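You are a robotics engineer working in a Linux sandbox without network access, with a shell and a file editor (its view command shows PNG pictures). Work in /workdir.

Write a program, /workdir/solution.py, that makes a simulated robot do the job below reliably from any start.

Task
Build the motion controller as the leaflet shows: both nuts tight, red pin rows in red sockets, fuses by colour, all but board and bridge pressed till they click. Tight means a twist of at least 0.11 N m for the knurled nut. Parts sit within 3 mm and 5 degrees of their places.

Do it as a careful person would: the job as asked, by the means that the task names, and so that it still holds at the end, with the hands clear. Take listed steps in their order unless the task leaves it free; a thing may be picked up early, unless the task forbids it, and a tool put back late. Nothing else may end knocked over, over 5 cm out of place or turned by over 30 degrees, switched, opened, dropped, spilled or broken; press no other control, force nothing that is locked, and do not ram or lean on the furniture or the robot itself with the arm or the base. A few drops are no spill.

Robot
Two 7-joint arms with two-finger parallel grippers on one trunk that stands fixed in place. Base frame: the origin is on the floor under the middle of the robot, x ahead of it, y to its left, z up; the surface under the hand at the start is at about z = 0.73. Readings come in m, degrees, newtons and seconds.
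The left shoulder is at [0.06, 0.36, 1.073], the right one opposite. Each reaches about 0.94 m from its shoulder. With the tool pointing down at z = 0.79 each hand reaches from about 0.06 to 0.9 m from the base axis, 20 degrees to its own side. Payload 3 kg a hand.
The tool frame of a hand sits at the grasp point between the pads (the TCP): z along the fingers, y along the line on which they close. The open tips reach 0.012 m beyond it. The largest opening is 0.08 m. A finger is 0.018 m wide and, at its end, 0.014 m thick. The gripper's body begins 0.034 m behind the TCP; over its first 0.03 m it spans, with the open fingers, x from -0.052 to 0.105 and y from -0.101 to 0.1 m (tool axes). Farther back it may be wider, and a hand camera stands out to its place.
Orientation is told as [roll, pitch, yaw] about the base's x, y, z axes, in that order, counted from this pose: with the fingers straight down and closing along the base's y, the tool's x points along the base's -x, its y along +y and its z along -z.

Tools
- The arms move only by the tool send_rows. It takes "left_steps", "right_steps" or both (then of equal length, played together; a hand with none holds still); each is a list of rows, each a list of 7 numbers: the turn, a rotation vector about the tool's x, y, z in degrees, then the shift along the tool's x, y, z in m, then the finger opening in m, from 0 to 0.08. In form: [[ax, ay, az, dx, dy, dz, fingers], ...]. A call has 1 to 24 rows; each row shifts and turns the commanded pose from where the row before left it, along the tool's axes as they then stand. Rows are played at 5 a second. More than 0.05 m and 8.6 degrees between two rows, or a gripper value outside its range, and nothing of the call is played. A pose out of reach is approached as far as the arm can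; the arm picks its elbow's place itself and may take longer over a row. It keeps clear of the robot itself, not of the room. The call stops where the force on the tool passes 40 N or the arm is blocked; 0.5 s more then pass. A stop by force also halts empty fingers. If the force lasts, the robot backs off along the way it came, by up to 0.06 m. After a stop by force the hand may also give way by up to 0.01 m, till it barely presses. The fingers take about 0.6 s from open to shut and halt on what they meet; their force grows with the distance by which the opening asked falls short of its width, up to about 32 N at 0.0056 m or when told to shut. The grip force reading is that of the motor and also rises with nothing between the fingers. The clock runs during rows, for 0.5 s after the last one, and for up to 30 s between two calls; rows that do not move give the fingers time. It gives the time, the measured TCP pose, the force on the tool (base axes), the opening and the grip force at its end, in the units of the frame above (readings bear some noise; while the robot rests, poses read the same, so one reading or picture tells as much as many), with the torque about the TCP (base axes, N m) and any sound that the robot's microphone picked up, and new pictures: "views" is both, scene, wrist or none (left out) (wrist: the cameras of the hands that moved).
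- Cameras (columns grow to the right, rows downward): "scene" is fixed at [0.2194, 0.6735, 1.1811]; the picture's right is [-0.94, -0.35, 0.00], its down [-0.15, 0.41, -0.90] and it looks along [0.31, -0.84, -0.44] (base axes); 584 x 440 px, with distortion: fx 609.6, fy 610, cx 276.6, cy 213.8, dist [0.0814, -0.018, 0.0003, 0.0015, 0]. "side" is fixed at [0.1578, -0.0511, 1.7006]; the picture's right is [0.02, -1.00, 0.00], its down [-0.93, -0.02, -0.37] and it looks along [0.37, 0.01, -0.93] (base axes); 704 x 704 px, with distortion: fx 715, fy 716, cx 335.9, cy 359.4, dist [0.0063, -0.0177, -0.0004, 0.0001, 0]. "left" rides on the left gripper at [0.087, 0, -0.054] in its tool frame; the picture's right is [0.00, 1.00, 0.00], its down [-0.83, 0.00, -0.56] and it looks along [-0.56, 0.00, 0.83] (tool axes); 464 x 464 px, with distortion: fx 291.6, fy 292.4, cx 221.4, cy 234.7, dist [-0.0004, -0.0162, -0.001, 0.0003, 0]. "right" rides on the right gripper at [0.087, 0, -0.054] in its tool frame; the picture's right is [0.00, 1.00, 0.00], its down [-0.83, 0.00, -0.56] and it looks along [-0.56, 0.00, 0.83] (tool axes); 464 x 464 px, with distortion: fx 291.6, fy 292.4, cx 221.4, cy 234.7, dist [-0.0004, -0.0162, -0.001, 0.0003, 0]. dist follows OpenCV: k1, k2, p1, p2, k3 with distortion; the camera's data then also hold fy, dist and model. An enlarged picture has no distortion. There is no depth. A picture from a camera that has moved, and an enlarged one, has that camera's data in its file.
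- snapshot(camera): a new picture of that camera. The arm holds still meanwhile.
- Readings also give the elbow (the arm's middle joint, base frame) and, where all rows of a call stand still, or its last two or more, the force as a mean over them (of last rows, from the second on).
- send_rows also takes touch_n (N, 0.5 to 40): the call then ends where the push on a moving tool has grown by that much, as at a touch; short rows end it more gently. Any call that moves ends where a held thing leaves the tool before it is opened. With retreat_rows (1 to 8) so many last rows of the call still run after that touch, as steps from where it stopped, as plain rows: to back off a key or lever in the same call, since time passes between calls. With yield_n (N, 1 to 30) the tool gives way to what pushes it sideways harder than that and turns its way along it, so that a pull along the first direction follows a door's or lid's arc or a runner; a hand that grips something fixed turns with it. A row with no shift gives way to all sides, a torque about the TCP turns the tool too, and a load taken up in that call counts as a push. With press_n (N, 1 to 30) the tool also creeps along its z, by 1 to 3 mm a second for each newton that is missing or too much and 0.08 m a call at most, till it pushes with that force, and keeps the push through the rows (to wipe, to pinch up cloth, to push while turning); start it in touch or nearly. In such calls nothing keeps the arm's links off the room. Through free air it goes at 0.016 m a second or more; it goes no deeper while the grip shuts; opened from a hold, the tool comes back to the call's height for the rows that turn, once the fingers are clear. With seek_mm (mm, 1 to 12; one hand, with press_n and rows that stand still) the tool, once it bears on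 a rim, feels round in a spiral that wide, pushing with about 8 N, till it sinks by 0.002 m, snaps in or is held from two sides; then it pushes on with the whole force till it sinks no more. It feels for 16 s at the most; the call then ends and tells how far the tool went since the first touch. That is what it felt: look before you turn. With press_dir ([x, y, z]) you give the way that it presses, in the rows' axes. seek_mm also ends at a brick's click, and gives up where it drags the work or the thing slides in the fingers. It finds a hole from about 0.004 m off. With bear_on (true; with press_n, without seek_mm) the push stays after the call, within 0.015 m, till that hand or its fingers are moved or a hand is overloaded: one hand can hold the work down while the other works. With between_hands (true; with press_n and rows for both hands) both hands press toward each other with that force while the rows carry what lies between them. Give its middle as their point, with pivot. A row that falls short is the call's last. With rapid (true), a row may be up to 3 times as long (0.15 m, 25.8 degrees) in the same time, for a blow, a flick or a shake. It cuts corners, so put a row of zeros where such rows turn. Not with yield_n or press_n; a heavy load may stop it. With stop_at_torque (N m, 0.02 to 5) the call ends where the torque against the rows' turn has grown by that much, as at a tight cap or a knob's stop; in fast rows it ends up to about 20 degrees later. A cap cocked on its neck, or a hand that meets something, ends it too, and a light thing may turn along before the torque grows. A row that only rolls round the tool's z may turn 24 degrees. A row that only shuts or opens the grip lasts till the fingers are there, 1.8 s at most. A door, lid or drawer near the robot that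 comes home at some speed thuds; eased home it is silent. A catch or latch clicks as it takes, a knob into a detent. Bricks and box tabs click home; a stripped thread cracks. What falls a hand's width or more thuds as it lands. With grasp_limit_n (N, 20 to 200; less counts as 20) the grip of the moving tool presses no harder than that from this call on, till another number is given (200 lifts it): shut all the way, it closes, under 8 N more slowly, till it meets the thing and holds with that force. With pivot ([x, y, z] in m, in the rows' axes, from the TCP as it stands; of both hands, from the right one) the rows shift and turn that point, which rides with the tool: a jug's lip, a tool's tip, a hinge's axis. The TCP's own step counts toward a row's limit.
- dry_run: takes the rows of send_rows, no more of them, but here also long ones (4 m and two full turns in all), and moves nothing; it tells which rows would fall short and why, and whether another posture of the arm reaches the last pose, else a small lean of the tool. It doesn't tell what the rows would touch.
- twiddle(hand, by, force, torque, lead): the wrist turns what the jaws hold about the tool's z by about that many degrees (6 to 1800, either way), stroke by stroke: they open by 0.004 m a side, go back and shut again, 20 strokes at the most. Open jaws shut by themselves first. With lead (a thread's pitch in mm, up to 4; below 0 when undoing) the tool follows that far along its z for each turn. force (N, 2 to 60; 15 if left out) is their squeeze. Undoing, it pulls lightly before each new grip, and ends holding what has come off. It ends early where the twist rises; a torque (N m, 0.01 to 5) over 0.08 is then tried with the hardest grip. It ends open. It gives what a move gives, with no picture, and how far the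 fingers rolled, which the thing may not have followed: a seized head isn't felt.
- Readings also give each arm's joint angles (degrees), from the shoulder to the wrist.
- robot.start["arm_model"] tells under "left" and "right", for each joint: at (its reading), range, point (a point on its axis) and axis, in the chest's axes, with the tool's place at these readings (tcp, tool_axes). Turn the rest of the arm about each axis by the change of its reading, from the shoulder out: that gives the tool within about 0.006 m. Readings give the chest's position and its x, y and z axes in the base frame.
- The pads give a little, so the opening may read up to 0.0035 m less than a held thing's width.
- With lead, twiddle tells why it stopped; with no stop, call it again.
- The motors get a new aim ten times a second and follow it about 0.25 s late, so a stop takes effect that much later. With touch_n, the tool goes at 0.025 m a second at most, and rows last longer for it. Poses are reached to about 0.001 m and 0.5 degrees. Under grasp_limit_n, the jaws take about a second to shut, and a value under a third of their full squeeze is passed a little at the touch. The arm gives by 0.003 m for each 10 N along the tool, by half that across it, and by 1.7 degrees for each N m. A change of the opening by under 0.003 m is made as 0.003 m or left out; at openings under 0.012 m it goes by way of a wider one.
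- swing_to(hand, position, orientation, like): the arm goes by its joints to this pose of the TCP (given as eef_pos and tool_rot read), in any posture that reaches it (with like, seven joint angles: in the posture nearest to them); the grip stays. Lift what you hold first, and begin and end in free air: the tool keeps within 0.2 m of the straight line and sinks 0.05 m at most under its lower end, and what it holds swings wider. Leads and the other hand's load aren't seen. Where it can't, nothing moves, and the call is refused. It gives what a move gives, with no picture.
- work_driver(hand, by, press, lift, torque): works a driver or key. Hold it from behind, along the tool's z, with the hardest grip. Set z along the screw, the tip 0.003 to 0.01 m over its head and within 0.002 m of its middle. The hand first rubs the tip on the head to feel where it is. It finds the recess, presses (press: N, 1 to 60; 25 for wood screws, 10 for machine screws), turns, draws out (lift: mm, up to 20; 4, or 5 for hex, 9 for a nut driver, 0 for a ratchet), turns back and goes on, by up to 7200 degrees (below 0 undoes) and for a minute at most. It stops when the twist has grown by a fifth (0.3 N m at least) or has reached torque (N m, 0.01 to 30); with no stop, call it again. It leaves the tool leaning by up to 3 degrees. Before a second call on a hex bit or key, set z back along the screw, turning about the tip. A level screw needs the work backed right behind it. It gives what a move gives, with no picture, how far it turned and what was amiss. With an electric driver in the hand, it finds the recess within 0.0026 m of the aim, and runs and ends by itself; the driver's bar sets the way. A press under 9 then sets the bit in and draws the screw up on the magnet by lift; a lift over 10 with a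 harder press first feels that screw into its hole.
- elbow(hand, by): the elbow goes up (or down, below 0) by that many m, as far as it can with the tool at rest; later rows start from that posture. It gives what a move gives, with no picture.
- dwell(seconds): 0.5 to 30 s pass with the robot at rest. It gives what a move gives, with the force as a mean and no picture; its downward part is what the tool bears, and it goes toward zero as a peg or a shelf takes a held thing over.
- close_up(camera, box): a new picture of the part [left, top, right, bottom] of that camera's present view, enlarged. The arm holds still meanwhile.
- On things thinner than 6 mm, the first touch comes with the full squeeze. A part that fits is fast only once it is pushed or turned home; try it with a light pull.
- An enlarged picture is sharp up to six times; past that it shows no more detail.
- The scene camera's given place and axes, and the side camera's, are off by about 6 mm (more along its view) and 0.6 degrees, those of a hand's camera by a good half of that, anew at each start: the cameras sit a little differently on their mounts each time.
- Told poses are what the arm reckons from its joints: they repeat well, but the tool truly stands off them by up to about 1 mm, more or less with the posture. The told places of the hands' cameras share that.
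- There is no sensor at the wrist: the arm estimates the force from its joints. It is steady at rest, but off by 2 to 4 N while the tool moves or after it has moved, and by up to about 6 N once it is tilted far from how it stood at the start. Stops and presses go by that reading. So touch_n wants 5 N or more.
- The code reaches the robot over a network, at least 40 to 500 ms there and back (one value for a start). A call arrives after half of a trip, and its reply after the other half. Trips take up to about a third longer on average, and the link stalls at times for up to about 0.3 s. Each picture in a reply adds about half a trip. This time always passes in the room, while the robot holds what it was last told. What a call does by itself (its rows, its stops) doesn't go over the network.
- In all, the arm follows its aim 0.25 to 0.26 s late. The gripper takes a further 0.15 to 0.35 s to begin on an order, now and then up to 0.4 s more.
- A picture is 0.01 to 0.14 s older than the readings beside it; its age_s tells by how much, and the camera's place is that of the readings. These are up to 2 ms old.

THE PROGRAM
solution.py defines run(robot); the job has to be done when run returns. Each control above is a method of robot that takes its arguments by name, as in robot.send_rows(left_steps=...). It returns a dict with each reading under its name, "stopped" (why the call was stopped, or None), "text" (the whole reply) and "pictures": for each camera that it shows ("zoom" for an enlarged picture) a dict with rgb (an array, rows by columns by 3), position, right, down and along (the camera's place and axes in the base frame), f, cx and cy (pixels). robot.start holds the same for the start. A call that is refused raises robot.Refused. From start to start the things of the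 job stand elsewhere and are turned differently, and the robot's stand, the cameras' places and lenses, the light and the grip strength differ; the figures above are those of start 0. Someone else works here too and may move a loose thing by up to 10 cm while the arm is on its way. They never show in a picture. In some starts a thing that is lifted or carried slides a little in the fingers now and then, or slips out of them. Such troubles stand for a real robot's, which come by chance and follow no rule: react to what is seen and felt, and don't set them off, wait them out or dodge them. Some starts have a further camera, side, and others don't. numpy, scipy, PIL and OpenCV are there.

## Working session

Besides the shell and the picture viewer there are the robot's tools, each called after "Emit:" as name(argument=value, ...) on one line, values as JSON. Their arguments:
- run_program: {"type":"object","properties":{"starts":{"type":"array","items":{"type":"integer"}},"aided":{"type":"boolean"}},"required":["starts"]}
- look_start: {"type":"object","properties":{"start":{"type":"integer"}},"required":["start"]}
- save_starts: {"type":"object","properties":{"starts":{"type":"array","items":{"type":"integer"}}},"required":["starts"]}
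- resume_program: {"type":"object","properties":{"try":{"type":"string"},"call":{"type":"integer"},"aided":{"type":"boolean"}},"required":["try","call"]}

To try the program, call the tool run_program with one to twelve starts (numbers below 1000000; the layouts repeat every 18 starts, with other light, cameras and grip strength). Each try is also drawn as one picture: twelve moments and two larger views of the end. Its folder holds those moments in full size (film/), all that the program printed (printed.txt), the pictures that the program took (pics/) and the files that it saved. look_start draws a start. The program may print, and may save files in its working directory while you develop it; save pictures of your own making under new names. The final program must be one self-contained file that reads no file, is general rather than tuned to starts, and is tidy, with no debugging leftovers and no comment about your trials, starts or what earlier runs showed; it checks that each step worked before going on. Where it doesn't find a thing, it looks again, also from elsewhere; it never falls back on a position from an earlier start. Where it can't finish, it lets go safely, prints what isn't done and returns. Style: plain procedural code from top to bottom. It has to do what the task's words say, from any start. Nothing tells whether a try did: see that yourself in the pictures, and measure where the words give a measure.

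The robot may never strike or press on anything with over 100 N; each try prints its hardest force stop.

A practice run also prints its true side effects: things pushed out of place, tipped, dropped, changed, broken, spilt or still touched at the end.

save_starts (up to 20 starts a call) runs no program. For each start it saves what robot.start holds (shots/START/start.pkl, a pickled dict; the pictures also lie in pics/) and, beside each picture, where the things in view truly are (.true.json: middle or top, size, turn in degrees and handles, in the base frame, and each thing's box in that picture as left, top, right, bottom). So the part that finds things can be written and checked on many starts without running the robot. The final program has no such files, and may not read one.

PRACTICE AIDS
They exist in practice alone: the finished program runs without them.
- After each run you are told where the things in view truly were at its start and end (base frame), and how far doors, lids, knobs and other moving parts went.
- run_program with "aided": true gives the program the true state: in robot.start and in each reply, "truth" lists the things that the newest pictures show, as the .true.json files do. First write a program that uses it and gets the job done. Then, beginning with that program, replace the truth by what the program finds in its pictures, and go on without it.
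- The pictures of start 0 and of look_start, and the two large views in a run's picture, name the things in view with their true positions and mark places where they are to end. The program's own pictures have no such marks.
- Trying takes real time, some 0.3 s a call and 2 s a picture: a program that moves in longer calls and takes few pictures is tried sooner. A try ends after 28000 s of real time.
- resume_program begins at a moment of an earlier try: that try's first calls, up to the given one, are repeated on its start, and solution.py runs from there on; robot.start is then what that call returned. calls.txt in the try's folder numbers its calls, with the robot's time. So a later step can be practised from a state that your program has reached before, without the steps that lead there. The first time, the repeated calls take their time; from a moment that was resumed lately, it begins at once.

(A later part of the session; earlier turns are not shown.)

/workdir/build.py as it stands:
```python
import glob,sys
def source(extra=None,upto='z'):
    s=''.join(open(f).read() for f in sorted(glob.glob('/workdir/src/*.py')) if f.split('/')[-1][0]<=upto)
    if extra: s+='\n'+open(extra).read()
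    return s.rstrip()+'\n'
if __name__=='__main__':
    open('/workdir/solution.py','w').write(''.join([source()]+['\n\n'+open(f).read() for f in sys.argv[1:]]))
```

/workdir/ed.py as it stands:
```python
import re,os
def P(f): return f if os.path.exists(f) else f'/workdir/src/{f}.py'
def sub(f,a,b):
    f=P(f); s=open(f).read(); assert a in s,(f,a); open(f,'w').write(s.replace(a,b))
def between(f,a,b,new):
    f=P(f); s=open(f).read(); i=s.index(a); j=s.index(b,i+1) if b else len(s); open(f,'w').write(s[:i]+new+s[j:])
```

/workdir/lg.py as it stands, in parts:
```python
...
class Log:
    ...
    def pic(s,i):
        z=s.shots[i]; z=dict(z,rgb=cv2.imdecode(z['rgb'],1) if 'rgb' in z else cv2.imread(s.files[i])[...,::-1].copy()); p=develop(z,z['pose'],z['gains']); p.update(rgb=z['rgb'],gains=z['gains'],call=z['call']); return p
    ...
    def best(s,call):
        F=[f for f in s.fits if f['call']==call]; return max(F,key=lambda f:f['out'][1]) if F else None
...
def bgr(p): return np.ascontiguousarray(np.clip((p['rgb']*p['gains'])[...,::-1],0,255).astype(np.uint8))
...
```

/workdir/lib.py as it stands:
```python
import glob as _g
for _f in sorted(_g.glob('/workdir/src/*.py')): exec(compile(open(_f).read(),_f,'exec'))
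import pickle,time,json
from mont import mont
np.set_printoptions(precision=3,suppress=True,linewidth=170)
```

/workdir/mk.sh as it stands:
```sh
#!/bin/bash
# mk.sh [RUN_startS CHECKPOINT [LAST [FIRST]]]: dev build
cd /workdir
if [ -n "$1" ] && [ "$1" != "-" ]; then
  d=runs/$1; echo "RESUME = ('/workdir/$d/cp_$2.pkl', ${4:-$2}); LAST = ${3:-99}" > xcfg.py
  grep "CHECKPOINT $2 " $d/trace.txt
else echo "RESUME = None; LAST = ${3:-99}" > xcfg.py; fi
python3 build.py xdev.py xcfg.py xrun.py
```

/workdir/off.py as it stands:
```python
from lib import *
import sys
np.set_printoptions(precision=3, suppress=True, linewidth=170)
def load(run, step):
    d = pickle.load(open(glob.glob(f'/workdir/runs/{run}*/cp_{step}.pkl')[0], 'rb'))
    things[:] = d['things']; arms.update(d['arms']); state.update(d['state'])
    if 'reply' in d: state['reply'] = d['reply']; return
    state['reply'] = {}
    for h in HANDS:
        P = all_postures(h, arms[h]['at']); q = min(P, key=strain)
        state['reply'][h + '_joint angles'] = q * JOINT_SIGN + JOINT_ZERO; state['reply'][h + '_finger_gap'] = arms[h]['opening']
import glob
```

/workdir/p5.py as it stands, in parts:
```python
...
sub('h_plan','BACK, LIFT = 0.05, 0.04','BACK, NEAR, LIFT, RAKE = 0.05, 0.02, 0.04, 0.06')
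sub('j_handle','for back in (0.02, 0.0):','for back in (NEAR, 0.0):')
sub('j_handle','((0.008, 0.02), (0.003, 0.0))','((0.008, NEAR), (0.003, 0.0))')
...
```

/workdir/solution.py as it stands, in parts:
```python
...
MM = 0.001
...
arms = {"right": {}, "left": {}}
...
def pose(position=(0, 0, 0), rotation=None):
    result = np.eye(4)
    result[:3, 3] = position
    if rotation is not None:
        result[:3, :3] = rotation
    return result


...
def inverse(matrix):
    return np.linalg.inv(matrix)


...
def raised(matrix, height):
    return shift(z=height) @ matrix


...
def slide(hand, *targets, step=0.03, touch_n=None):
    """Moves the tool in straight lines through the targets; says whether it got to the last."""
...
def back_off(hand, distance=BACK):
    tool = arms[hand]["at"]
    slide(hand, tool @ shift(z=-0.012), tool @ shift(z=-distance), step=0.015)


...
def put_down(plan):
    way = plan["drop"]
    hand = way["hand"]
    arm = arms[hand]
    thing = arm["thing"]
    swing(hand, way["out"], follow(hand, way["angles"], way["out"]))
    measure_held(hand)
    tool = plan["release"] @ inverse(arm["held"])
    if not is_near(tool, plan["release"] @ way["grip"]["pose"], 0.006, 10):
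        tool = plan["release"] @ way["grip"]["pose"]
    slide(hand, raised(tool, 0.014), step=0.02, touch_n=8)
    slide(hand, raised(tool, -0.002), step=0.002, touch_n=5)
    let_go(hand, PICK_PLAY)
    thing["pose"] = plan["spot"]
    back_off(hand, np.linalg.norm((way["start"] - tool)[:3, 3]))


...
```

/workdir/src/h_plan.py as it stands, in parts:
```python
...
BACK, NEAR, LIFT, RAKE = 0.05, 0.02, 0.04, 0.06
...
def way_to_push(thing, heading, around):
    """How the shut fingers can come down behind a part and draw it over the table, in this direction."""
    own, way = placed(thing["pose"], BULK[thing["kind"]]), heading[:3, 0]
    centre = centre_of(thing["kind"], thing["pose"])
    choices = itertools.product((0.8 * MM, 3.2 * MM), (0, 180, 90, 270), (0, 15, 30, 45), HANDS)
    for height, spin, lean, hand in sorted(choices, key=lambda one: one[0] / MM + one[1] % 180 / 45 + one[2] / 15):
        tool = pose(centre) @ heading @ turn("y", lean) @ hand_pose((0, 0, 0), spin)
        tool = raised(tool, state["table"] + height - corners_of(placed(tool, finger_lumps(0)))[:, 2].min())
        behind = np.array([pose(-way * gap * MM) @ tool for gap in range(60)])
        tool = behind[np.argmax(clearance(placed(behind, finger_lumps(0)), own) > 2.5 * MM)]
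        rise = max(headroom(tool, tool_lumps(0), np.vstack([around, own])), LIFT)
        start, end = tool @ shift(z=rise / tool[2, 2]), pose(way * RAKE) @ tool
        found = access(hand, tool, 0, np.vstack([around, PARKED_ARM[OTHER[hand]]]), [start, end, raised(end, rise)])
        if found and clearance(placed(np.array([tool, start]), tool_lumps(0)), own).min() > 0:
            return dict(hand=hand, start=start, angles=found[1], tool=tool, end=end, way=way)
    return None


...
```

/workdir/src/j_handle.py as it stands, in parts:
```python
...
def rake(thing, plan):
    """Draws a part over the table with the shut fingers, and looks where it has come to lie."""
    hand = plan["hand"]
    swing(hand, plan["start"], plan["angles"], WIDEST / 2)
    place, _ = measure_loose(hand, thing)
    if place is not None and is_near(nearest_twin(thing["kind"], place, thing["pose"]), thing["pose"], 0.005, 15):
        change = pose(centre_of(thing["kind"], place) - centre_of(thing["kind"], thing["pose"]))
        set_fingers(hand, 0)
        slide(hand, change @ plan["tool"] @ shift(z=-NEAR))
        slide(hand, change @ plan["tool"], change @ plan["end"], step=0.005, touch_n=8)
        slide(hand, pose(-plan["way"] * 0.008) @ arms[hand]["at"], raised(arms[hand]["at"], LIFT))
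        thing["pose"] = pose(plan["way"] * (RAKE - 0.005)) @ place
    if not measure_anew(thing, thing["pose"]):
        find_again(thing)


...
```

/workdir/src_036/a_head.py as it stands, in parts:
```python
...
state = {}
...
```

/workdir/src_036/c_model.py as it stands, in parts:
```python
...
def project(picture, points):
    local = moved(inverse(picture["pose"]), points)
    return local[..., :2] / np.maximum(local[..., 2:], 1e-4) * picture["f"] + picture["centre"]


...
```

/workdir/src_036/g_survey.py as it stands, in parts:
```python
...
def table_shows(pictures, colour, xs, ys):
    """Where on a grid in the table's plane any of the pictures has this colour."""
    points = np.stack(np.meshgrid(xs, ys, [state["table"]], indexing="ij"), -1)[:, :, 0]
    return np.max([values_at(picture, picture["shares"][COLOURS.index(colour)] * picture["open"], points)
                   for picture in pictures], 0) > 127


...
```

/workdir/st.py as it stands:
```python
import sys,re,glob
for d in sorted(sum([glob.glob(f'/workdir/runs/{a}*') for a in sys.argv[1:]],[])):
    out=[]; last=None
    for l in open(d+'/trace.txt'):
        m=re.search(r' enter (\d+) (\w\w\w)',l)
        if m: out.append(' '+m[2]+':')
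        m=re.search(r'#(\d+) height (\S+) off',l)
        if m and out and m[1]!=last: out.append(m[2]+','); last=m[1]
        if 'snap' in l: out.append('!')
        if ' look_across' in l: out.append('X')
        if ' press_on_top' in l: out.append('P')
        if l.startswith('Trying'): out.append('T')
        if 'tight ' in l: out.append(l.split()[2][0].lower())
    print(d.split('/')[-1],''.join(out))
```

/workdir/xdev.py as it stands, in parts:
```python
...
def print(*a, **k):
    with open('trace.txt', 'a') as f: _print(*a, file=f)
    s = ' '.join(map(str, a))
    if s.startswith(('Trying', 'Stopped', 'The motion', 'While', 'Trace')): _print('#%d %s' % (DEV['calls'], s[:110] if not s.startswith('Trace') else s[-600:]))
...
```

```bash
cd /workdir && cat > p6.py <<'E'
from ed import *
sub('j_handle','''        slide(hand, change @ plan["tool"], change @ plan["end"], step=0.005, touch_n=8)
''','''        if not slide(hand, change @ plan["tool"], step=0.005, touch_n=6):
            slide(hand, raised(arms[hand]["at"], MM))
        slide(hand, pose(plan["way"] * RAKE) @ arms[hand]["at"], step=0.005, touch_n=10)
''')
sub('h_plan','tool=tool, end=end, way=way','tool=tool, way=way')
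sub('j_handle','''    back_off(hand, np.linalg.norm((way["start"] - tool)[:3, 3]))
''','''    back_off(hand, NEAR)
    slide(hand, tool @ inverse(plan["release"] @ way["grip"]["pose"]) @ way["start"])
''')
E
python3 p6.py; ./mk.sh; python3 -c "import ast;ast.parse(open('solution.py').read())"; python3 -m pyflakes solution.py 2>/dev/null | head
```

```text
(no output)
```

Emit:
run_program(starts=[9,13,5,1])

```text
start 9: the program ran to its end; ended at 2233 s after 1105 calls; force stops 1, the hardest at 40 N; side effects: none; picture: runs/037_start9/film.png
truly, at the start (base frame, m): power supply middle [0.587, -0.182, 0.755], turned 2.0 degrees; control board middle [0.612, 0.091, 0.742], turned -91.0 degrees; fan bridge middle [0.409, -0.097, 0.736], turned -92.0 degrees; stepper driver middle [0.433, 0.168, 0.737], turned 26.0 degrees; stepper driver middle [0.722, -0.034, 0.737], turned -92.0 degrees; stepper driver middle [0.467, 0.012, 0.737], turned -147.0 degrees; stepper driver middle [0.611, -0.043, 0.737], turned -43.0 degrees; stepper driver middle [0.485, -0.071, 0.737], turned 153.0 degrees; stepper driver middle [0.396, 0.227, 0.737], turned 51.0 degrees; radio module middle [0.411, -0.244, 0.738], turned -79.0 degrees; ten amp fuse middle [0.598, -0.467, 0.733], turned 55.0 degrees; fifteen amp fuse middle [0.62, -0.337, 0.735], turned -131.0 degrees; twenty amp fuse middle [0.699, -0.329, 0.733], turned 39.0 degrees; terminal block middle [0.699, 0.064, 0.736], turned -149.0 degrees; terminal block middle [0.527, -0.446, 0.736], turned 65.0 degrees; terminal block middle [0.412, -0.424, 0.736], turned -161.0 degrees
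truly, at the end (base frame, m): power supply middle [0.586, -0.184, 0.755], turned 2.0 degrees; control board middle [0.587, -0.18, 0.782], turned 2.0 degrees; fan bridge middle [0.585, -0.151, 0.819], turned -178.0 degrees; stepper driver middle [0.55, -0.151, 0.787], turned 2.0 degrees; stepper driver middle [0.645, -0.147, 0.787], turned 2.0 degrees; stepper driver middle [0.526, -0.151, 0.787], turned 2.0 degrees; stepper driver middle [0.622, -0.148, 0.787], turned 2.0 degrees; stepper driver middle [0.598, -0.149, 0.787], turned 2.0 degrees; stepper driver middle [0.574, -0.15, 0.787], turned 2.0 degrees; radio module middle [0.632, -0.216, 0.784], turned 3.0 degrees; ten amp fuse middle [0.537, -0.186, 0.785], turned 1.0 degrees; fifteen amp fuse middle [0.561, -0.185, 0.785], turned 2.0 degrees; twenty amp fuse middle [0.617, -0.183, 0.785], turned 1.0 degrees; terminal block middle [0.586, -0.219, 0.785], turned 2.0 degrees; terminal block middle [0.532, -0.221, 0.785], turned 2.0 degrees; terminal block middle [0.559, -0.22, 0.785], turned 2.0 degrees
#142 Trying again: the blue fuse can't be moved.
#694 Trying again: the blue fuse is not seen in the other hand.
#1101 The motion controller is built.

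start 13: the program ran to its end; ended at 1074 s after 808 calls; force stops 0; side effects: ctl fuse blue on the floor; picture: runs/037_start13/film.png
truly, at the start (base frame, m): power supply middle [0.69, -0.142, 0.755], turned -74.0 degrees; control board middle [0.674, 0.098, 0.742], turned -86.0 degrees; fan bridge middle [0.525, -0.13, 0.736], turned -90.0 degrees; stepper driver middle [0.58, 0.014, 0.737], turned 163.0 degrees; stepper driver middle [0.474, -0.183, 0.737], turned 52.0 degrees; stepper driver middle [0.533, 0.091, 0.737], turned -174.0 degrees; stepper driver middle [0.509, 0.149, 0.737], turned -130.0 degrees; stepper driver middle [0.776, 0.192, 0.737], turned 96.0 degrees; stepper driver middle [0.5, 0.248, 0.737], turned -159.0 degrees; radio module middle [0.457, -0.069, 0.738], turned -143.0 degrees; ten amp fuse middle [0.747, -0.475, 0.733], turned -115.0 degrees; fifteen amp fuse middle [0.715, -0.326, 0.733], turned -165.0 degrees; twenty amp fuse middle [0.8, -0.363, 0.733], turned -137.0 degrees; terminal block middle [0.69, -0.468, 0.736], turned -108.0 degrees; terminal block middle [0.785, -0.291, 0.736], turned -50.0 degrees; terminal block middle [0.611, -0.417, 0.736], turned -24.0 degrees
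truly, at the end (base frame, m): power supply middle [0.688, -0.141, 0.755], turned -73.0 degrees; control board middle [0.691, -0.14, 0.782], turned -73.0 degrees; fan bridge middle [0.525, -0.13, 0.736], turned -90.0 degrees; stepper driver middle [0.71, -0.097, 0.787], turned -73.0 degrees; stepper driver middle [0.725, -0.143, 0.787], turned -73.0 degrees; stepper driver middle [0.718, -0.12, 0.787], turned -73.0 degrees; stepper driver middle [0.703, -0.074, 0.787], turned -73.0 degrees; stepper driver middle [0.739, -0.188, 0.787], turned -73.0 degrees; stepper driver middle [0.732, -0.165, 0.787], turned -73.0 degrees; radio module middle [0.457, -0.069, 0.738], turned -143.0 degrees; ten amp fuse middle [0.673, -0.093, 0.785], turned 107.0 degrees; fifteen amp fuse middle [0.433, -0.004, 0.003], turned 169.0 degrees; twenty amp fuse middle [0.8, -0.363, 0.733], turned -137.0 degrees; terminal block middle [0.69, -0.468, 0.736], turned -108.0 degrees; terminal block middle [0.785, -0.291, 0.736], turned -50.0 degrees; terminal block middle [0.611, -0.417, 0.736], turned -24.0 degrees
#46 Trying again: the fingers missed the blue fuse.
#480 Trying again: the blue fuse is not seen in the hand.
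#551 Trying again: the blue fuse can't be found.
#615 Trying again: the blue fuse can't be found.
#679 Trying again: the blue fuse can't be found.
#743 Trying again: the blue fuse can't be found.
#807 Stopped: the blue fuse can't be found.

start 5: the program ran to its end; ended at 1774 s after 950 calls; force stops 0; side effects: none; picture: runs/037_start5/film.png
truly, at the start (base frame, m): power supply middle [0.458, -0.113, 0.755], turned -94.0 degrees; control board middle [0.508, 0.188, 0.742], turned 26.0 degrees; fan bridge middle [0.316, -0.052, 0.736], turned -97.0 degrees; stepper driver middle [0.509, 0.049, 0.737], turned 94.0 degrees; stepper driver middle [0.352, 0.116, 0.737], turned 30.0 degrees; stepper driver middle [0.281, 0.106, 0.737], turned -175.0 degrees; stepper driver middle [0.393, 0.035, 0.737], turned -45.0 degrees; stepper driver middle [0.605, 0.038, 0.737], turned 113.0 degrees; stepper driver middle [0.601, -0.046, 0.737], turned 122.0 degrees; radio module middle [0.404, -0.498, 0.738], turned 178.0 degrees; ten amp fuse middle [0.539, -0.46, 0.733], turned 101.0 degrees; fifteen amp fuse middle [0.574, -0.235, 0.733], turned -114.0 degrees; twenty amp fuse middle [0.465, -0.26, 0.733], turned 137.0 degrees; terminal block middle [0.301, -0.217, 0.736], turned -148.0 degrees; terminal block middle [0.583, -0.149, 0.736], turned 83.0 degrees; terminal block middle [0.46, -0.491, 0.736], turned 86.0 degrees
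truly, at the end (base frame, m): power supply middle [0.458, -0.117, 0.755], turned -95.0 degrees; control board middle [0.462, -0.117, 0.782], turned -95.0 degrees; fan bridge middle [0.491, -0.12, 0.819], turned 85.0 degrees; stepper driver middle [0.496, -0.084, 0.787], turned -95.0 degrees; stepper driver middle [0.498, -0.06, 0.787], turned -95.0 degrees; stepper driver middle [0.492, -0.132, 0.787], turned -95.0 degrees; stepper driver middle [0.494, -0.108, 0.787], turned -95.0 degrees; stepper driver middle [0.488, -0.18, 0.787], turned -95.0 degrees; stepper driver middle [0.49, -0.156, 0.787], turned -95.0 degrees; radio module middle [0.421, -0.158, 0.783], turned -95.0 degrees; ten amp fuse middle [0.462, -0.067, 0.785], turned 86.0 degrees; fifteen amp fuse middle [0.46, -0.091, 0.785], turned 85.0 degrees; twenty amp fuse middle [0.455, -0.147, 0.785], turned 85.0 degrees; terminal block middle [0.427, -0.058, 0.785], turned -95.0 degrees; terminal block middle [0.423, -0.112, 0.785], turned -95.0 degrees; terminal block middle [0.425, -0.085, 0.785], turned -95.0 degrees
#874 Trying again: the fan does not go into its seat.
#904 Trying again: the fan does not go into its seat.
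#947 The motion controller is built.

start 1: the program ran to its end; ended at 1642 s after 997 calls; force stops 0; side effects: none; picture: runs/037_start1/film.png
truly, at the start (base frame, m): power supply middle [0.506, -0.197, 0.755], turned -87.0 degrees; control board middle [0.545, 0.055, 0.742], turned -90.0 degrees; fan bridge middle [0.367, -0.059, 0.736], turned 95.0 degrees; stepper driver middle [0.463, 0.199, 0.737], turned -124.0 degrees; stepper driver middle [0.332, 0.173, 0.737], turned 102.0 degrees; stepper driver middle [0.41, 0.079, 0.737], turned 179.0 degrees; stepper driver middle [0.454, 0.003, 0.737], turned 157.0 degrees; stepper driver middle [0.637, -0.018, 0.737], turned -2.0 degrees; stepper driver middle [0.643, -0.239, 0.737], turned 170.0 degrees; radio module middle [0.326, -0.438, 0.738], turned 65.0 degrees; ten amp fuse middle [0.641, -0.438, 0.733], turned 113.0 degrees; fifteen amp fuse middle [0.604, -0.174, 0.733], turned -179.0 degrees; twenty amp fuse middle [0.588, -0.427, 0.737], turned 6.0 degrees; terminal block middle [0.605, -0.097, 0.736], turned -17.0 degrees; terminal block middle [0.49, -0.396, 0.736], turned -133.0 degrees; terminal block middle [0.369, -0.293, 0.736], turned 124.0 degrees
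truly, at the end (base frame, m): power supply middle [0.506, -0.197, 0.755], turned -87.0 degrees; control board middle [0.51, -0.197, 0.782], turned -87.0 degrees; fan bridge middle [0.54, -0.195, 0.819], turned 93.0 degrees; stepper driver middle [0.537, -0.135, 0.787], turned -87.0 degrees; stepper driver middle [0.54, -0.183, 0.787], turned -87.0 degrees; stepper driver middle [0.543, -0.231, 0.787], turned -87.0 degrees; stepper driver middle [0.541, -0.207, 0.787], turned -87.0 degrees; stepper driver middle [0.544, -0.255, 0.787], turned -87.0 degrees; stepper driver middle [0.539, -0.159, 0.787], turned -87.0 degrees; radio module middle [0.475, -0.243, 0.783], turned -86.0 degrees; ten amp fuse middle [0.503, -0.147, 0.785], turned 93.0 degrees; fifteen amp fuse middle [0.504, -0.171, 0.785], turned 93.0 degrees; twenty amp fuse middle [0.507, -0.227, 0.785], turned -87.0 degrees; terminal block middle [0.468, -0.143, 0.785], turned -86.0 degrees; terminal block middle [0.471, -0.197, 0.785], turned -86.0 degrees; terminal block middle [0.469, -0.17, 0.785], turned -87.0 degrees
#262 Trying again: the driver has left the hand.
#511 Trying again: the blue fuse has left the hand.
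#512 Trying again: the left arm was stopped on its way: stopped (left hand): the held thing left the tool; the comm
#627 Trying again: the yellow fuse is not seen in the hand.
#675 Trying again: the right arm was stopped on its way: stopped (left hand): the held thing left the tool; the com
#952 Trying again: the fan does not go into its seat.
#995 The motion controller is built.
```

```bash
cd /workdir; python3 st.py 037; grep -h "tight " runs/037*/trace.txt | head -8; sed -n '/CHECKPOINT -1/,/CHECKPOINT 0/p' runs/037_start13/trace.txt | cut -c1-170; sed -n '/CHECKPOINT 10 /,/#551/p' runs/037_start13/trace.txt | cut -c1-170 | head -40
```

```text
037_start1  boa:9.1,0.8, nut:6.3,t nut:4.2,t dri:0.8,0.7,0.6,!T dri:1.4,1.2,1.1,! dri:1.2,1.1,1.0,0.9,! dri:0.9,0.7,! dri:0.9,0.9,0.7,! dri:1.1,0.9,0.8,!X red:4.9,4.2,3.1,!TTX blu:4.7,4.7,3.2,!TTX yel:4.7,4.3,2.6,! blo:1.4,1.2,1.1,! blo:0.7,0.5,0.4,! blo:4.0,0.5,0.4,! rad:4.9,4.9,4.5,4.5,! pos:10.4,1.6,1.4,! pos:9.7,1.1,1.0,0.9,! bri:0.5, fan:T fan:2.5,2.4,2.2,!
037_start13 T boa:0.7, nut:4.1,t nut:3.9,t dri:0.8,0.7,0.6,0.5,! dri:1.0,0.9,0.8,0.8,! dri:1.2,1.0,0.9,! dri:1.1,1.0,0.8,! dri:0.9,0.8,0.7,! dri:0.5,0.3,!X red:5.3,5.3,4.9,!TTTTT
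037_start5  boa:0.2, nut:4.3,ft nut:4.7,t dri:1.5,1.3,! dri:1.3,1.2,1.1,! dri:0.9,0.8,0.7,! dri:1.1,0.9,0.8,! dri:1.4,1.2,1.1,! dri:1.3,1.1,1.0,!X red:5.7,5.4,3.1,!X blu:5.0,4.5,!X yel:X4.9,4.9,2.2,! blo:5.9,1.3,1.1,! blo:1.6,1.5,1.4,! blo:1.3,1.1,! rad:4.6,4.3,3.3,1.8,! pos:1.3,1.1,1.0,0.9,! pos:1.0,0.9,0.7,! bri:0.1, fan:T fan:T fan:2.6,2.4,2.3,!
037_start9 T boa:0.6, nut:3.8,t nut:3.9,ft dri:0.6,0.5,0.2,! dri:1.0,0.8,! dri:1.4,1.3,1.0,! dri:1.1,0.9,! dri:1.3,1.1,1.0,! dri:0.9,0.7,0.6,!X red:4.4,4.1,2.0,!TX blu:4.9,4.5,!X yel:XXX4.5,4.4,4.0,! blo:1.1,0.9,0.8,! blo:5.5,1.1,1.0,0.9,! blo:1.3,1.2,1.1,1.0,! rad:4.6,4.2,3.8,1.4,! pos:8.9,0.6,0.5,! pos:1.5,1.2,! bri:8.3,0.6, fan:2.2,2.0,2.0,!
  #149 tight True [ 0.5  0.6  0.   0.  -0.   1.4]
  #216 tight True [ 0.2  0.   0.7 -0.  -0.1  8.6]
  #125 tight True [-0.3  0.1  0.6  0.1 -0.   6.5]
  #171 tight True [-1.8  0.7 -0.5  0.4 -0.1 28.3]
  #103 tight False [ 0.8  2.1  0.3  0.1 -0.2 29.2]
  #112 tight True [-0.1  0.5  0.3 -0.1 -0.1  0.5]
  #158 tight True [ 0.2  0.   0.6  0.2 -0.2  0.5]
  #315 tight True [-0.8 -0.9 -0.1 -0.1 -0.2  5.5]
CHECKPOINT -1 call 37 time 42.9
#37 t=43 cpu=23 relocate blue fuse at [0.7174, -0.3301, 0.7323] up 0.03
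#37 t=43 cpu=26 pick blue fuse at [0.7174, -0.3301, 0.7323] up 0.03 right cost 5.3 w 19.5
  #40 measure_loose right [ 1.2  0.3  0.4  0.1  0.6 -0.2] 0.69
  #42 measure_loose right [ 0.6  1.1 -0.   0.1 -0.3  0. ] 0.68
#46 TROUBLE in pick: the fingers missed the blue fuse
#46 TROUBLE in relocate: the fingers missed the blue fuse
Trying again: the fingers missed the blue fuse.
CHECKPOINT r46 call 46 time 58.3
#46 t=58 cpu=26 find_again blue fuse at [0.7155, -0.3302, 0.7337] up 0.03
#56 t=64 cpu=26 measure_anew blue fuse at [0.7155, -0.3302, 0.7337] up 0.03
  #60 measure_anew right [-1.3 -1.3  0.2 -0.3 -0.3 -0.4] 0.62
  #60 measure_anew right [-1.4 -1.5  0.9 -0.8 -0.  -0.2] 0.58
  #60 measure_anew right [ -4.   -5.8  -0.   16.7 -10.4 -88.2] 0.13
  #60 measure_anew right [ -1.9 -10.2   7.2 -89.8  26.8  21.4] 0.10
CHECKPOINT 0 call 60 time 69.6
CHECKPOINT 10 call 470 time 804.3
#470 t=804 cpu=85 relocate blue fuse at [0.7162, -0.3346, 0.7337] up 0.03
#470 t=804 cpu=88 pick blue fuse at [0.7162, -0.3346, 0.7337] up 0.03 right cost 2.4 w 18.4
  #474 measure_loose right [-0.6 -0.1  1.5 -0.   0.4  0.1] 0.81
  #476 measure_loose right [ 0.   0.1 -0.   0.1 -0.2  0.1] 0.64
  #477 send_rows STOPPED: stopped in row 3 (right hand): the force on the tool changed by as much as was asked
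  #478 closed gap 18.3 grip 26.2
  #480 measure_held right [ 0.1  0.3 -0.1  0.2  0.1 -0. ] 0.38
  #480 measure_held right [ 0.1  0.3 -0.1  3.4  0.1  0.1] 0.35
#480 TROUBLE in pick: the blue fuse is not seen in the hand
#480 TROUBLE in relocate: the blue fuse is not seen in the hand
Trying again: the blue fuse is not seen in the hand.
CHECKPOINT r480 call 480 time 818.7
#480 t=819 cpu=89 lay_down right
#480 t=819 cpu=89 put_down [0.428, 0.017, 0.732]
  #482 measure_held right [ 0.2  0.4 -0.   0.2 -0.1  0. ] 0.38
  #482 measure_held right [ 0.2  1.  -0.2  0.4 -0.1  0.1] 0.84
  #485 {'heard': 'thud, thud'}
#487 t=831 cpu=89 find_again blue fuse at [0.4277, 0.0168, 0.7323] up 0.04
#496 t=838 cpu=90 measure_anew blue fuse at [0.4277, 0.0168, 0.7323] up 0.04
  #500 measure_anew right [ 0.1 -0.2 -0.2 -0.4 -1.1  0.1] 0.02
  #500 measure_anew right [  -8.5   -0.6   -3.7   -0.4 -119.5    4.4] 0.00
  #500 measure_anew right [  2.1  -6.   20.3 -35.4  35.7 -87.1] 0.00
  #500 measure_anew right [-12.3 -10.3   5.9 -42.6 102.6  97.8] 0.00
#551 TROUBLE in find_again: the blue fuse can't be found
```

```bash
cd /workdir && sed -n '/CHECKPOINT -1/,/CHECKPOINT 0/p' runs/037_start9/trace.txt | grep -v measure_anew\ [rl] | cut -c1-170 | head -40; echo; sed -n '/CHECKPOINT 19 /,/Trying/p' runs/037_start5/trace.txt | cut -c1-170 | head -30;  echo; sed -n '/CHECKPOINT 19 /,/Trying/p' runs/037_start1/trace.txt | cut -c1-170 | head -16
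```

```text
CHECKPOINT -1 call 37 time 61.8
#37 t=62 cpu=23 measure_anew blue fuse at [0.6217, -0.3375, 0.7324] up 0.03
#41 t=72 cpu=24 relocate blue fuse at [0.6217, -0.3375, 0.7324] up 0.03
#41 t=72 cpu=25 relocate post at [0.5159, -0.276, 0.73] up 1.00
#41 t=72 cpu=35 pick post at [0.5159, -0.276, 0.73] up 1.00 right cost 0.0 w 14.4
  #44 measure_loose right [-0.3 -1.9  0.4 -0.2  0.4  1.5] 0.62
  #46 measure_loose right [-0.2 -0.3  0.7  0.1  0.   0.2] 0.70
  #48 closed gap 14.3 grip 31.3
  #50 measure_held right [-0.1 -0.2 -0.   0.   0.4 -0. ] 0.77
  #50 measure_held right [-0.3 -0.5  0.2 -1.2  1.1  0. ] 0.81
#50 t=98 cpu=35 put_down [0.424, 0.08, 0.73]
  #52 measure_held right [ 0.1  0.   0.1  0.2 -0.2 -0. ] 0.76
  #52 measure_held right [ 0.  -0.1  0.2  0.3 -0.3 -0. ] 0.79
  #54 send_rows STOPPED: stopped in row 9 (right hand): the force on the tool changed by as much as was asked
#57 t=115 cpu=36 relocate yellow fuse at [0.6966, -0.3244, 0.7324] up 0.03
#57 t=115 cpu=41 pick yellow fuse at [0.6966, -0.3244, 0.7324] up 0.03 right cost 2.0 w 18.4
  #60 measure_loose right [-2.1  0.4  0.2  0.2 -3.1 -0.2] 0.97
  #62 measure_loose right [ 0.   0.2  0.1  0.1 -0.  -0. ] 0.20
#63 t=130 cpu=41 find_again yellow fuse at [0.6952, -0.3259, 0.7327] up 0.03
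#72 t=141 cpu=42 measure_anew yellow fuse at [0.6952, -0.3259, 0.7327] up 0.03
#77 t=151 cpu=48 pick yellow fuse at [0.6931, -0.4164, 0.7337] up 0.02 right cost 1.1 w 18.4
  #81 measure_loose right [0.3 0.1 0.1 0.3 0.2 0. ] 0.97
  #83 measure_loose right [-0.   0.3 -0.2  0.4 -0.   0. ] 0.79
  #85 closed gap 18.2 grip 31.0
  #87 measure_held right [-0.1  0.6  0.1  0.1 -0.5 -0.2] 0.82
  #87 measure_held right [-0.1  0.7  0.   0.1 -0.5 -0.2] 0.82
#87 t=173 cpu=49 put_down [0.502, 0.082, 0.732]
  #89 measure_held right [-0.1 -0.1 -0.   0.5 -0.   0.1] 0.85
  #89 measure_held right [-0.1 -0.1  0.1  0.6  0.   0.1] 0.86
#94 t=190 cpu=49 relocate nut at [0.5545, -0.2945, 0.73] up 1.00
#94 t=190 cpu=52 pick nut at [0.5545, -0.2945, 0.73] up 1.00 right cost 0.0 w 17.8
  #97 measure_loose right [ 0.1  0.2  0.  -0.   0.1 -3.5] 0.97
  #99 measure_loose right [ 0.3 -0.2  0.1 -0.1  0.   0.5] 0.61
  #101 closed gap 16.9 grip 31.4
  #103 measure_held right [ 0.1 -0.   0.7  0.1  0.2  0. ] 0.94
  #103 measure_held right [ 0.1 -0.2  0.8  0.1  0.1  0. ] 0.96
#103 t=205 cpu=52 put_down [0.524, -0.02, 0.73]
  #105 measure_held right [-0. -0.  0. -0.  0.  0.] 0.91
  #105 measure_held right [-0.  -0.1  0.1  0.2 -0.1  0. ] 0.91
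  #107 send_rows STOPPED: stopped in row 9 (right hand): the force on the tool changed by as much as was asked

CHECKPOINT 19 call 864 time 1635.5
#864 t=1636 cpu=173 pick fan at [0.3078, -0.3308, 0.73] up 1.00 left cost 2.6 w 40.0
  #868 measure_loose left [-1.8  2.2  0.  -0.3  0.4 90.1] 0.89
  #870 measure_loose left [ 0.   0.   0.1 -0.1 -0.  -0. ] 0.72
  #872 closed gap 39.5 grip 25.8
  #874 measure_held left [-0.   0.6  0.1  0.3  0.1 -0. ] 0.85
  #874 measure_held left [-0.   0.8  0.2  0.3  0.1 -0. ] 0.87
#874 t=1654 cpu=174 enter 19 fan left
#874 TROUBLE in enter: the fan does not go into its seat
Trying again: the fan does not go into its seat.

CHECKPOINT 19 call 943 time 1563.8
#943 t=1564 cpu=183 pick fan at [0.3443, -0.3746, 0.73] up 1.00 right cost 2.5 w 40.0
  #946 measure_loose right [ 0.3 -0.2  0.5 -0.1  0.  -0.3] 0.98
  #948 measure_loose right [-0.3 -0.  -0.  -0.1  0.3 -0.1] 0.64
  #950 closed gap 39.1 grip 36.9
  #952 measure_held right [ 0.1 -0.3  0.2  0.1 -0.5  0.2] 0.82
  #952 measure_held right [ 0.1 -0.3  0.1  0.1 -0.5  0.2] 0.83
#952 t=1578 cpu=184 enter 19 fan right
#952 TROUBLE in enter: the fan does not go into its seat
Trying again: the fan does not go into its seat.
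```

```bash
cd /workdir && sed -n '/#107 send_rows/,/CHECKPOINT 0/p' runs/037_start9/trace.txt | grep -v "measure_anew [rl]\|measure_held\|measure_loose" | cut -c1-170 | head -30; echo; sed -n '/CHECKPOINT 10 /,/CHECKPOINT 12/p' runs/037_start9/trace.txt | grep -v "measure_anew [rl]\|measure_loose\|measure_contr" | cut -c1-170 | head -70; grep -n "40 N" runs/037_start9/trace.txt; python3 lg.py 037_start9 -39 41
```

```text
  #107 send_rows STOPPED: stopped in row 9 (right hand): the force on the tool changed by as much as was asked
#110 t=220 cpu=54 relocate fan at [0.5319, -0.3595, 0.73] up 1.00
#110 t=220 cpu=56 pick fan at [0.5319, -0.3595, 0.73] up 1.00 right cost 0.1 w 40.0
  #117 closed gap 39.3 grip 31.6
#119 t=237 cpu=57 put_down [0.364, 0.12, 0.73]
  #123 send_rows STOPPED: stopped in row 9 (right hand): the force on the tool changed by as much as was asked
#126 t=252 cpu=59 relocate nut at [0.5926, -0.4167, 0.73] up 1.00
#126 t=252 cpu=62 pick nut at [0.5926, -0.4167, 0.73] up 1.00 right cost 0.1 w 17.8
  #133 closed gap 16.9 grip 30.8
#135 t=271 cpu=62 put_down [0.464, 0.12, 0.73]
#142 TROUBLE in relocate: the blue fuse can't be moved
Trying again: the blue fuse can't be moved.
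CHECKPOINT r142 call 142 time 286.1
#142 t=286 cpu=62 find_again blue fuse at [0.6217, -0.3375, 0.7324] up 0.03
#151 t=295 cpu=63 measure_anew blue fuse at [0.6217, -0.3375, 0.7324] up 0.03
#180 t=332 cpu=65 measure_anew blue fuse at [0.6217, -0.3375, 0.7324] up 0.03
#210 t=373 cpu=67 measure_anew blue fuse at [0.6217, -0.3375, 0.7324] up 0.03
#215 t=385 cpu=71 measure_anew blue fuse at [0.6206, -0.3385, 0.7365] up -0.09
#219 t=397 cpu=72 relocate blue fuse at [0.6209, -0.3386, 0.7361] up -0.11
#219 t=397 cpu=75 rake blue fuse at [0.6209, -0.3386, 0.7361] up -0.11
  #225 send_rows STOPPED: stopped in row 5 (right hand): the force on the tool changed by as much as was asked
#228 t=421 cpu=75 measure_anew blue fuse at [0.606, -0.2862, 0.736] up -0.12
#234 t=434 cpu=80 pick blue fuse at [0.6087, -0.295, 0.7334] up 0.04 right cost 2.7 w 18.4
  #241 closed gap 18.2 grip 31.5
#243 t=453 cpu=80 put_down [0.387, 0.062, 0.732]
  #247 send_rows STOPPED: stopped in row 9 (right hand): the force on the tool changed by as much as was asked
CHECKPOINT 0 call 250 time 468.5

CHECKPOINT 10 call 676 time 1438.4
#676 t=1438 cpu=155 pick blue fuse at [0.3865, 0.0623, 0.7323] up 0.04 left cost 3.7 w 18.4
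  #684 closed gap 17.4 grip 30.8
  #686 measure_held left [ 0.1  0.4 -0.1  0.2 -0.1  0. ] 0.79
  #686 measure_held left [ 0.   0.5 -0.   0.5 -0.1  0. ] 0.80
#686 t=1454 cpu=156 pass_over left
  #688 measure_held left [-0.1 -0.   0.  -0.1  0.1 -0. ] 0.76
  #688 measure_held left [-0.1 -0.   0.  -0.1  0.1 -0. ] 0.76
  #691 pass_over right [ 1.3 -0.5  0.2 -0.4 -0.2  0.9] 0.68
  #693 pass_over right [-0.1 -0.  -0.1 -0.8 -0.1  0.8] 0.41
#694 TROUBLE in pass_over: the blue fuse is not seen in the other hand
Trying again: the blue fuse is not seen in the other hand.
CHECKPOINT r694 call 694 time 1469.3
#694 t=1469 cpu=156 lay_down left
#694 t=1469 cpu=156 put_down [0.564, 0.003, 0.732]
  #696 measure_held left [ 0.  -0.   0.  -0.1 -0.1  0. ] 0.88
  #696 measure_held left [ 0.   0.   0.  -0.1 -0.1  0. ] 0.88
  #698 send_rows STOPPED: stopped in row 9 (left hand): the force on the tool changed by as much as was asked
#701 t=1485 cpu=157 find_again blue fuse at [0.5642, 0.0032, 0.7323] up 0.04
#711 t=1498 cpu=157 measure_anew blue fuse at [0.5642, 0.0032, 0.7323] up 0.04
#715 t=1507 cpu=159 pick blue fuse at [0.5624, 0.0031, 0.7334] up 0.04 left cost 2.1 w 18.4
  #722 closed gap 17.4 grip 30.6
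  #724 measure_held left [-0.1  0.2 -0.  -0.1  0.3  0.2] 0.81
  #724 measure_held left [-0.1  0.2 -0.  -0.1  0.3  0.2] 0.83
#724 t=1524 cpu=159 pass_over left
  #726 measure_held left [0.  0.  0.  0.1 0.1 0.1] 0.74
  #726 measure_held left [ 0.   0.3  0.  -2.1  0.1  0.1] 0.58
  #729 pass_over right [ 1.  -0.6  0.4 -0.1 -0.1  0.2] 0.60
  #731 pass_over right [ 0.6  0.   1.  -0.1  0.2  0.6] 0.58
  #733 closed gap 4.4 grip 30.6
#735 t=1544 cpu=160 look_across right
  #740 measure_held right [-0.1  0.4  0.2  0.8  0.3  0.5] 0.71
#741 t=1559 cpu=161 enter 10 blue fuse right
  #743 measure_held right [ 0.   0.  -0.1  0.  -0.3  0.1] 0.59
  #743 measure_held right [ 0.1  0.  -0.1  0.  -0.7  0.1] 0.60
  #746 measure_held right [-0.  -0.1  0.3  0.3  0.4 -0.3] 0.64
  #746 measure_held right [-0.  -0.1  0.2  0.3  2.1 -0.2] 0.68
  #750 send_rows STOPPED: stopped in row 4 (right hand): the force on the tool changed by as much as was asked
  #750 height 4.9 off [0.5 0.2] F [ 1.7 -0.7  1. ] gap 4.4
  #751 height 4.5 off [0.5 0.2] F [ 0.6 -0.9  8. ] gap 4.4
  #752 {'heard': 'snap'}
CHECKPOINT 11 call 754 time 1580.6
#754 t=1581 cpu=163 pick yellow fuse at [0.5019, 0.0823, 0.7323] up 0.04 left cost 2.8 w 18.4
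  #760 closed gap 17.4 grip 31.1
  #762 measure_held left [ 0.  -0.2 -0.   0.5  0.   0.1] 0.90
  #762 measure_held left [ 0.  -0.3 -0.1  0.5  0.   0.1] 0.91
#762 t=1594 cpu=164 pass_over left
  #764 measure_held left [-0.  -0.  -0.  -0.1  0.1 -0. ] 0.79
  #764 measure_held left [-0.  -0.1 -0.1 -0.2  0.1 -0. ] 0.79
  #768 pass_over right [ 1.7 -1.   0.2 -0.1  0.   0.2] 0.62
  #770 pass_over right [ 0.  -0.   0.1 -0.2  0.1  0. ] 0.55
  #772 closed gap 4.4 grip 31.1
#774 t=1615 cpu=164 look_across right
  #779 measure_held right [-1.2  0.2  0.1  0.3  0.7  0.2] 0.80
#780 t=1630 cpu=165 enter 11 yellow fuse right
  #782 measure_held right [ 0.  -0.1 -0.1 -0.1 -0.1 -0.1] 0.54
  #782 measure_held right [-0.  -0.1  0.  -0.   1.3 -0.2] 0.53
  #785 measure_held right [ 0.  -0.  -0.  -0.2 -0.1  0.2] 0.46
  #785 measure_held right [  0.7   0.2 -10.4  -0.5 -11.    0.1] 0.44
#785 t=1638 cpu=166 look_across right
  #790 measure_held right [ 1.2 -0.2 10.5  0.  10.7  0.2] 0.80
  #793 measure_held right [ 0.1 -0.  -0.2 -0.2  0.   0.2] 0.46
  #793 measure_held right [  0.9   0.   -2.2  -0.3 -16.    0.4] 0.51
#793 t=1654 cpu=167 look_across right
  #797 measure_held right [-0.3 -0.1  2.4  0.3 15.8  0.2] 0.85
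  #800 measure_held right [ 0.1 -0.  -0.2 -0.1  0.   0.2] 0.56
  #800 measure_held right [  0.9   0.   -2.1  -0.3 -15.3   0.2] 0.62
#800 t=1670 cpu=169 look_across right
  #804 measure_held right [-0.2 -0.1  2.3  0.4 15.5 -0. ] 0.81
  #807 measure_held right [ 0.1 -0.  -0.1 -0.1 -0.   0.2] 0.61
666:  #1007 send_rows STOPPED: stopped in row 3 (right hand): the force on the tool passed its limit at 40 N (the readings are from after the stop)
```

```bash
cd /workdir && export OMP_NUM_THREADS=1; sed -n '655,672p' runs/037_start9/trace.txt | cut -c1-150; python3 lg.py 037_start9 785 -785 -41 219 693 -693
```

```text
  #996 measure_held right [-0.  -0.2  0.1  0.1 -0.  -0.1] 0.77
  #996 measure_held right [ 0.  -0.3  0.2  0.1 -0.1 -0.2] 0.76
  #997 measure_controller right [-1.8 -0.4  0.9 -0.1  0.1  0.6] 0.70
  #999 measure_held right [ 0.  -0.2  0.1 -0.1 -0.2 -0.2] 0.75
  #999 measure_held right [ 0.  -0.4  0.3 -0.2 -0.1 -0.1] 0.76
  #1001 measure_controller right [-0.2 -0.3  0.3  0.   0.1  0.1] 0.69
  #1003 send_rows STOPPED: stopped in row 4 (right hand): the force on the tool changed by as much as was asked
  #1003 height 4.6 off [0.1 0. ] F [0.  0.4 1.4] gap 22.4
  #1004 height 4.2 off [0.1 0.1] F [-1.   0.4  8.9] gap 22.4
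  #1005 height 3.8 off [0.1 0.2] F [-1.1  1.  14.4] gap 22.4
  #1006 height 1.4 off [0.1 0.6] F [-1.3  0.3 19.2] gap 22.4
  #1007 send_rows STOPPED: stopped in row 3 (right hand): the force on the tool passed its limit at 40 N (the readings are from after the stop)
  #1007 {'heard': 'snap'}
CHECKPOINT 16 call 1009 time 2064.9
#1009 t=2065 cpu=204 pick post at [0.4242, 0.08, 0.73] up 1.00 right cost 0.2 w 14.4
  #1013 measure_loose right [ 0.1  1.9  0.2 -0.3  0.2 -0.3] 0.71
  #1015 measure_loose right [-0.1 -0.4  0.9  0.   0.1 -1.3] 0.67
  #1017 closed gap 14.0 grip 31.0
```

View /workdir/v/a.jpg

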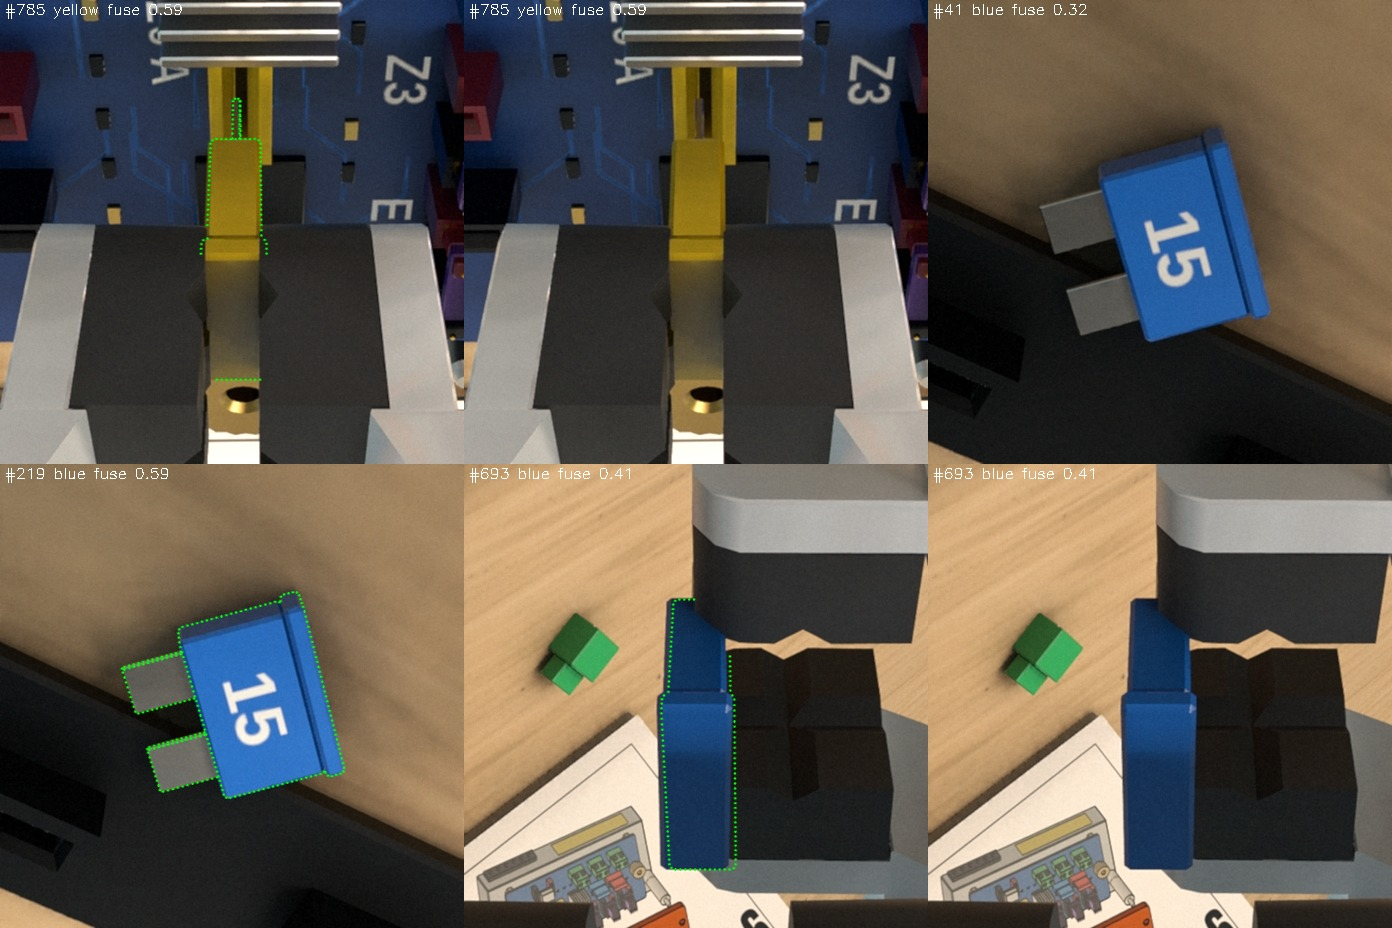

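```bash
cd /workdir && export OMP_NUM_THREADS=1; cat > f6.py <<'E'
from lg import *
import off
ims=[]
for run in ('037_start13','037_start5','037_start9'):
    L=Log(run); off.load(run,-2); n=state and pickle.load(open(glob.glob(f'runs/{run}*/cp_-2.pkl')[0],'rb'))['calls']
    pics=[L.pic(i) for i,z in enumerate(L.shots) if z['call']<=n and z['f']<300]
    xs,ys=np.arange(1.0,0.1,-0.003),np.arange(0.7,-0.7,-0.003)
    P=np.stack(np.meshgrid(xs,ys,[0.73],indexing='ij'),-1)[:,:,0]
    im=np.zeros(P.shape,np.uint8); best=np.full(P.shape[:2],9.)
    for p in pics:
        uv=project(p,P); ok=((uv>0)&(uv<463)).all(-1); d=np.linalg.norm(P-p['pose'][:3,3],axis=-1)
        w=cv2.remap(bgr(p),np.float32(uv),None,1); m=ok&(d<best); im[m]=w[m]; best[m]=d[m]
    wood=table_shows(pics,'wood',xs,ys); im2=im.copy(); im2[wood]=(0,255,0)
    for x in (0.2,0.3,0.4,0.5): cv2.line(im,(0,int((1-x)/.003)),(30,int((1-x)/.003)),(0,0,255))
    ims.append(np.vstack([im,im2])); print(run,len(pics),state['front'])
cv2.imwrite('v/a.jpg',np.hstack(ims))
E
python3 f6.py
```

```text
037_start13 8 0.4277284109323668
037_start5 8 0.25696148261478535
037_start9 8 0.364216578053983
```

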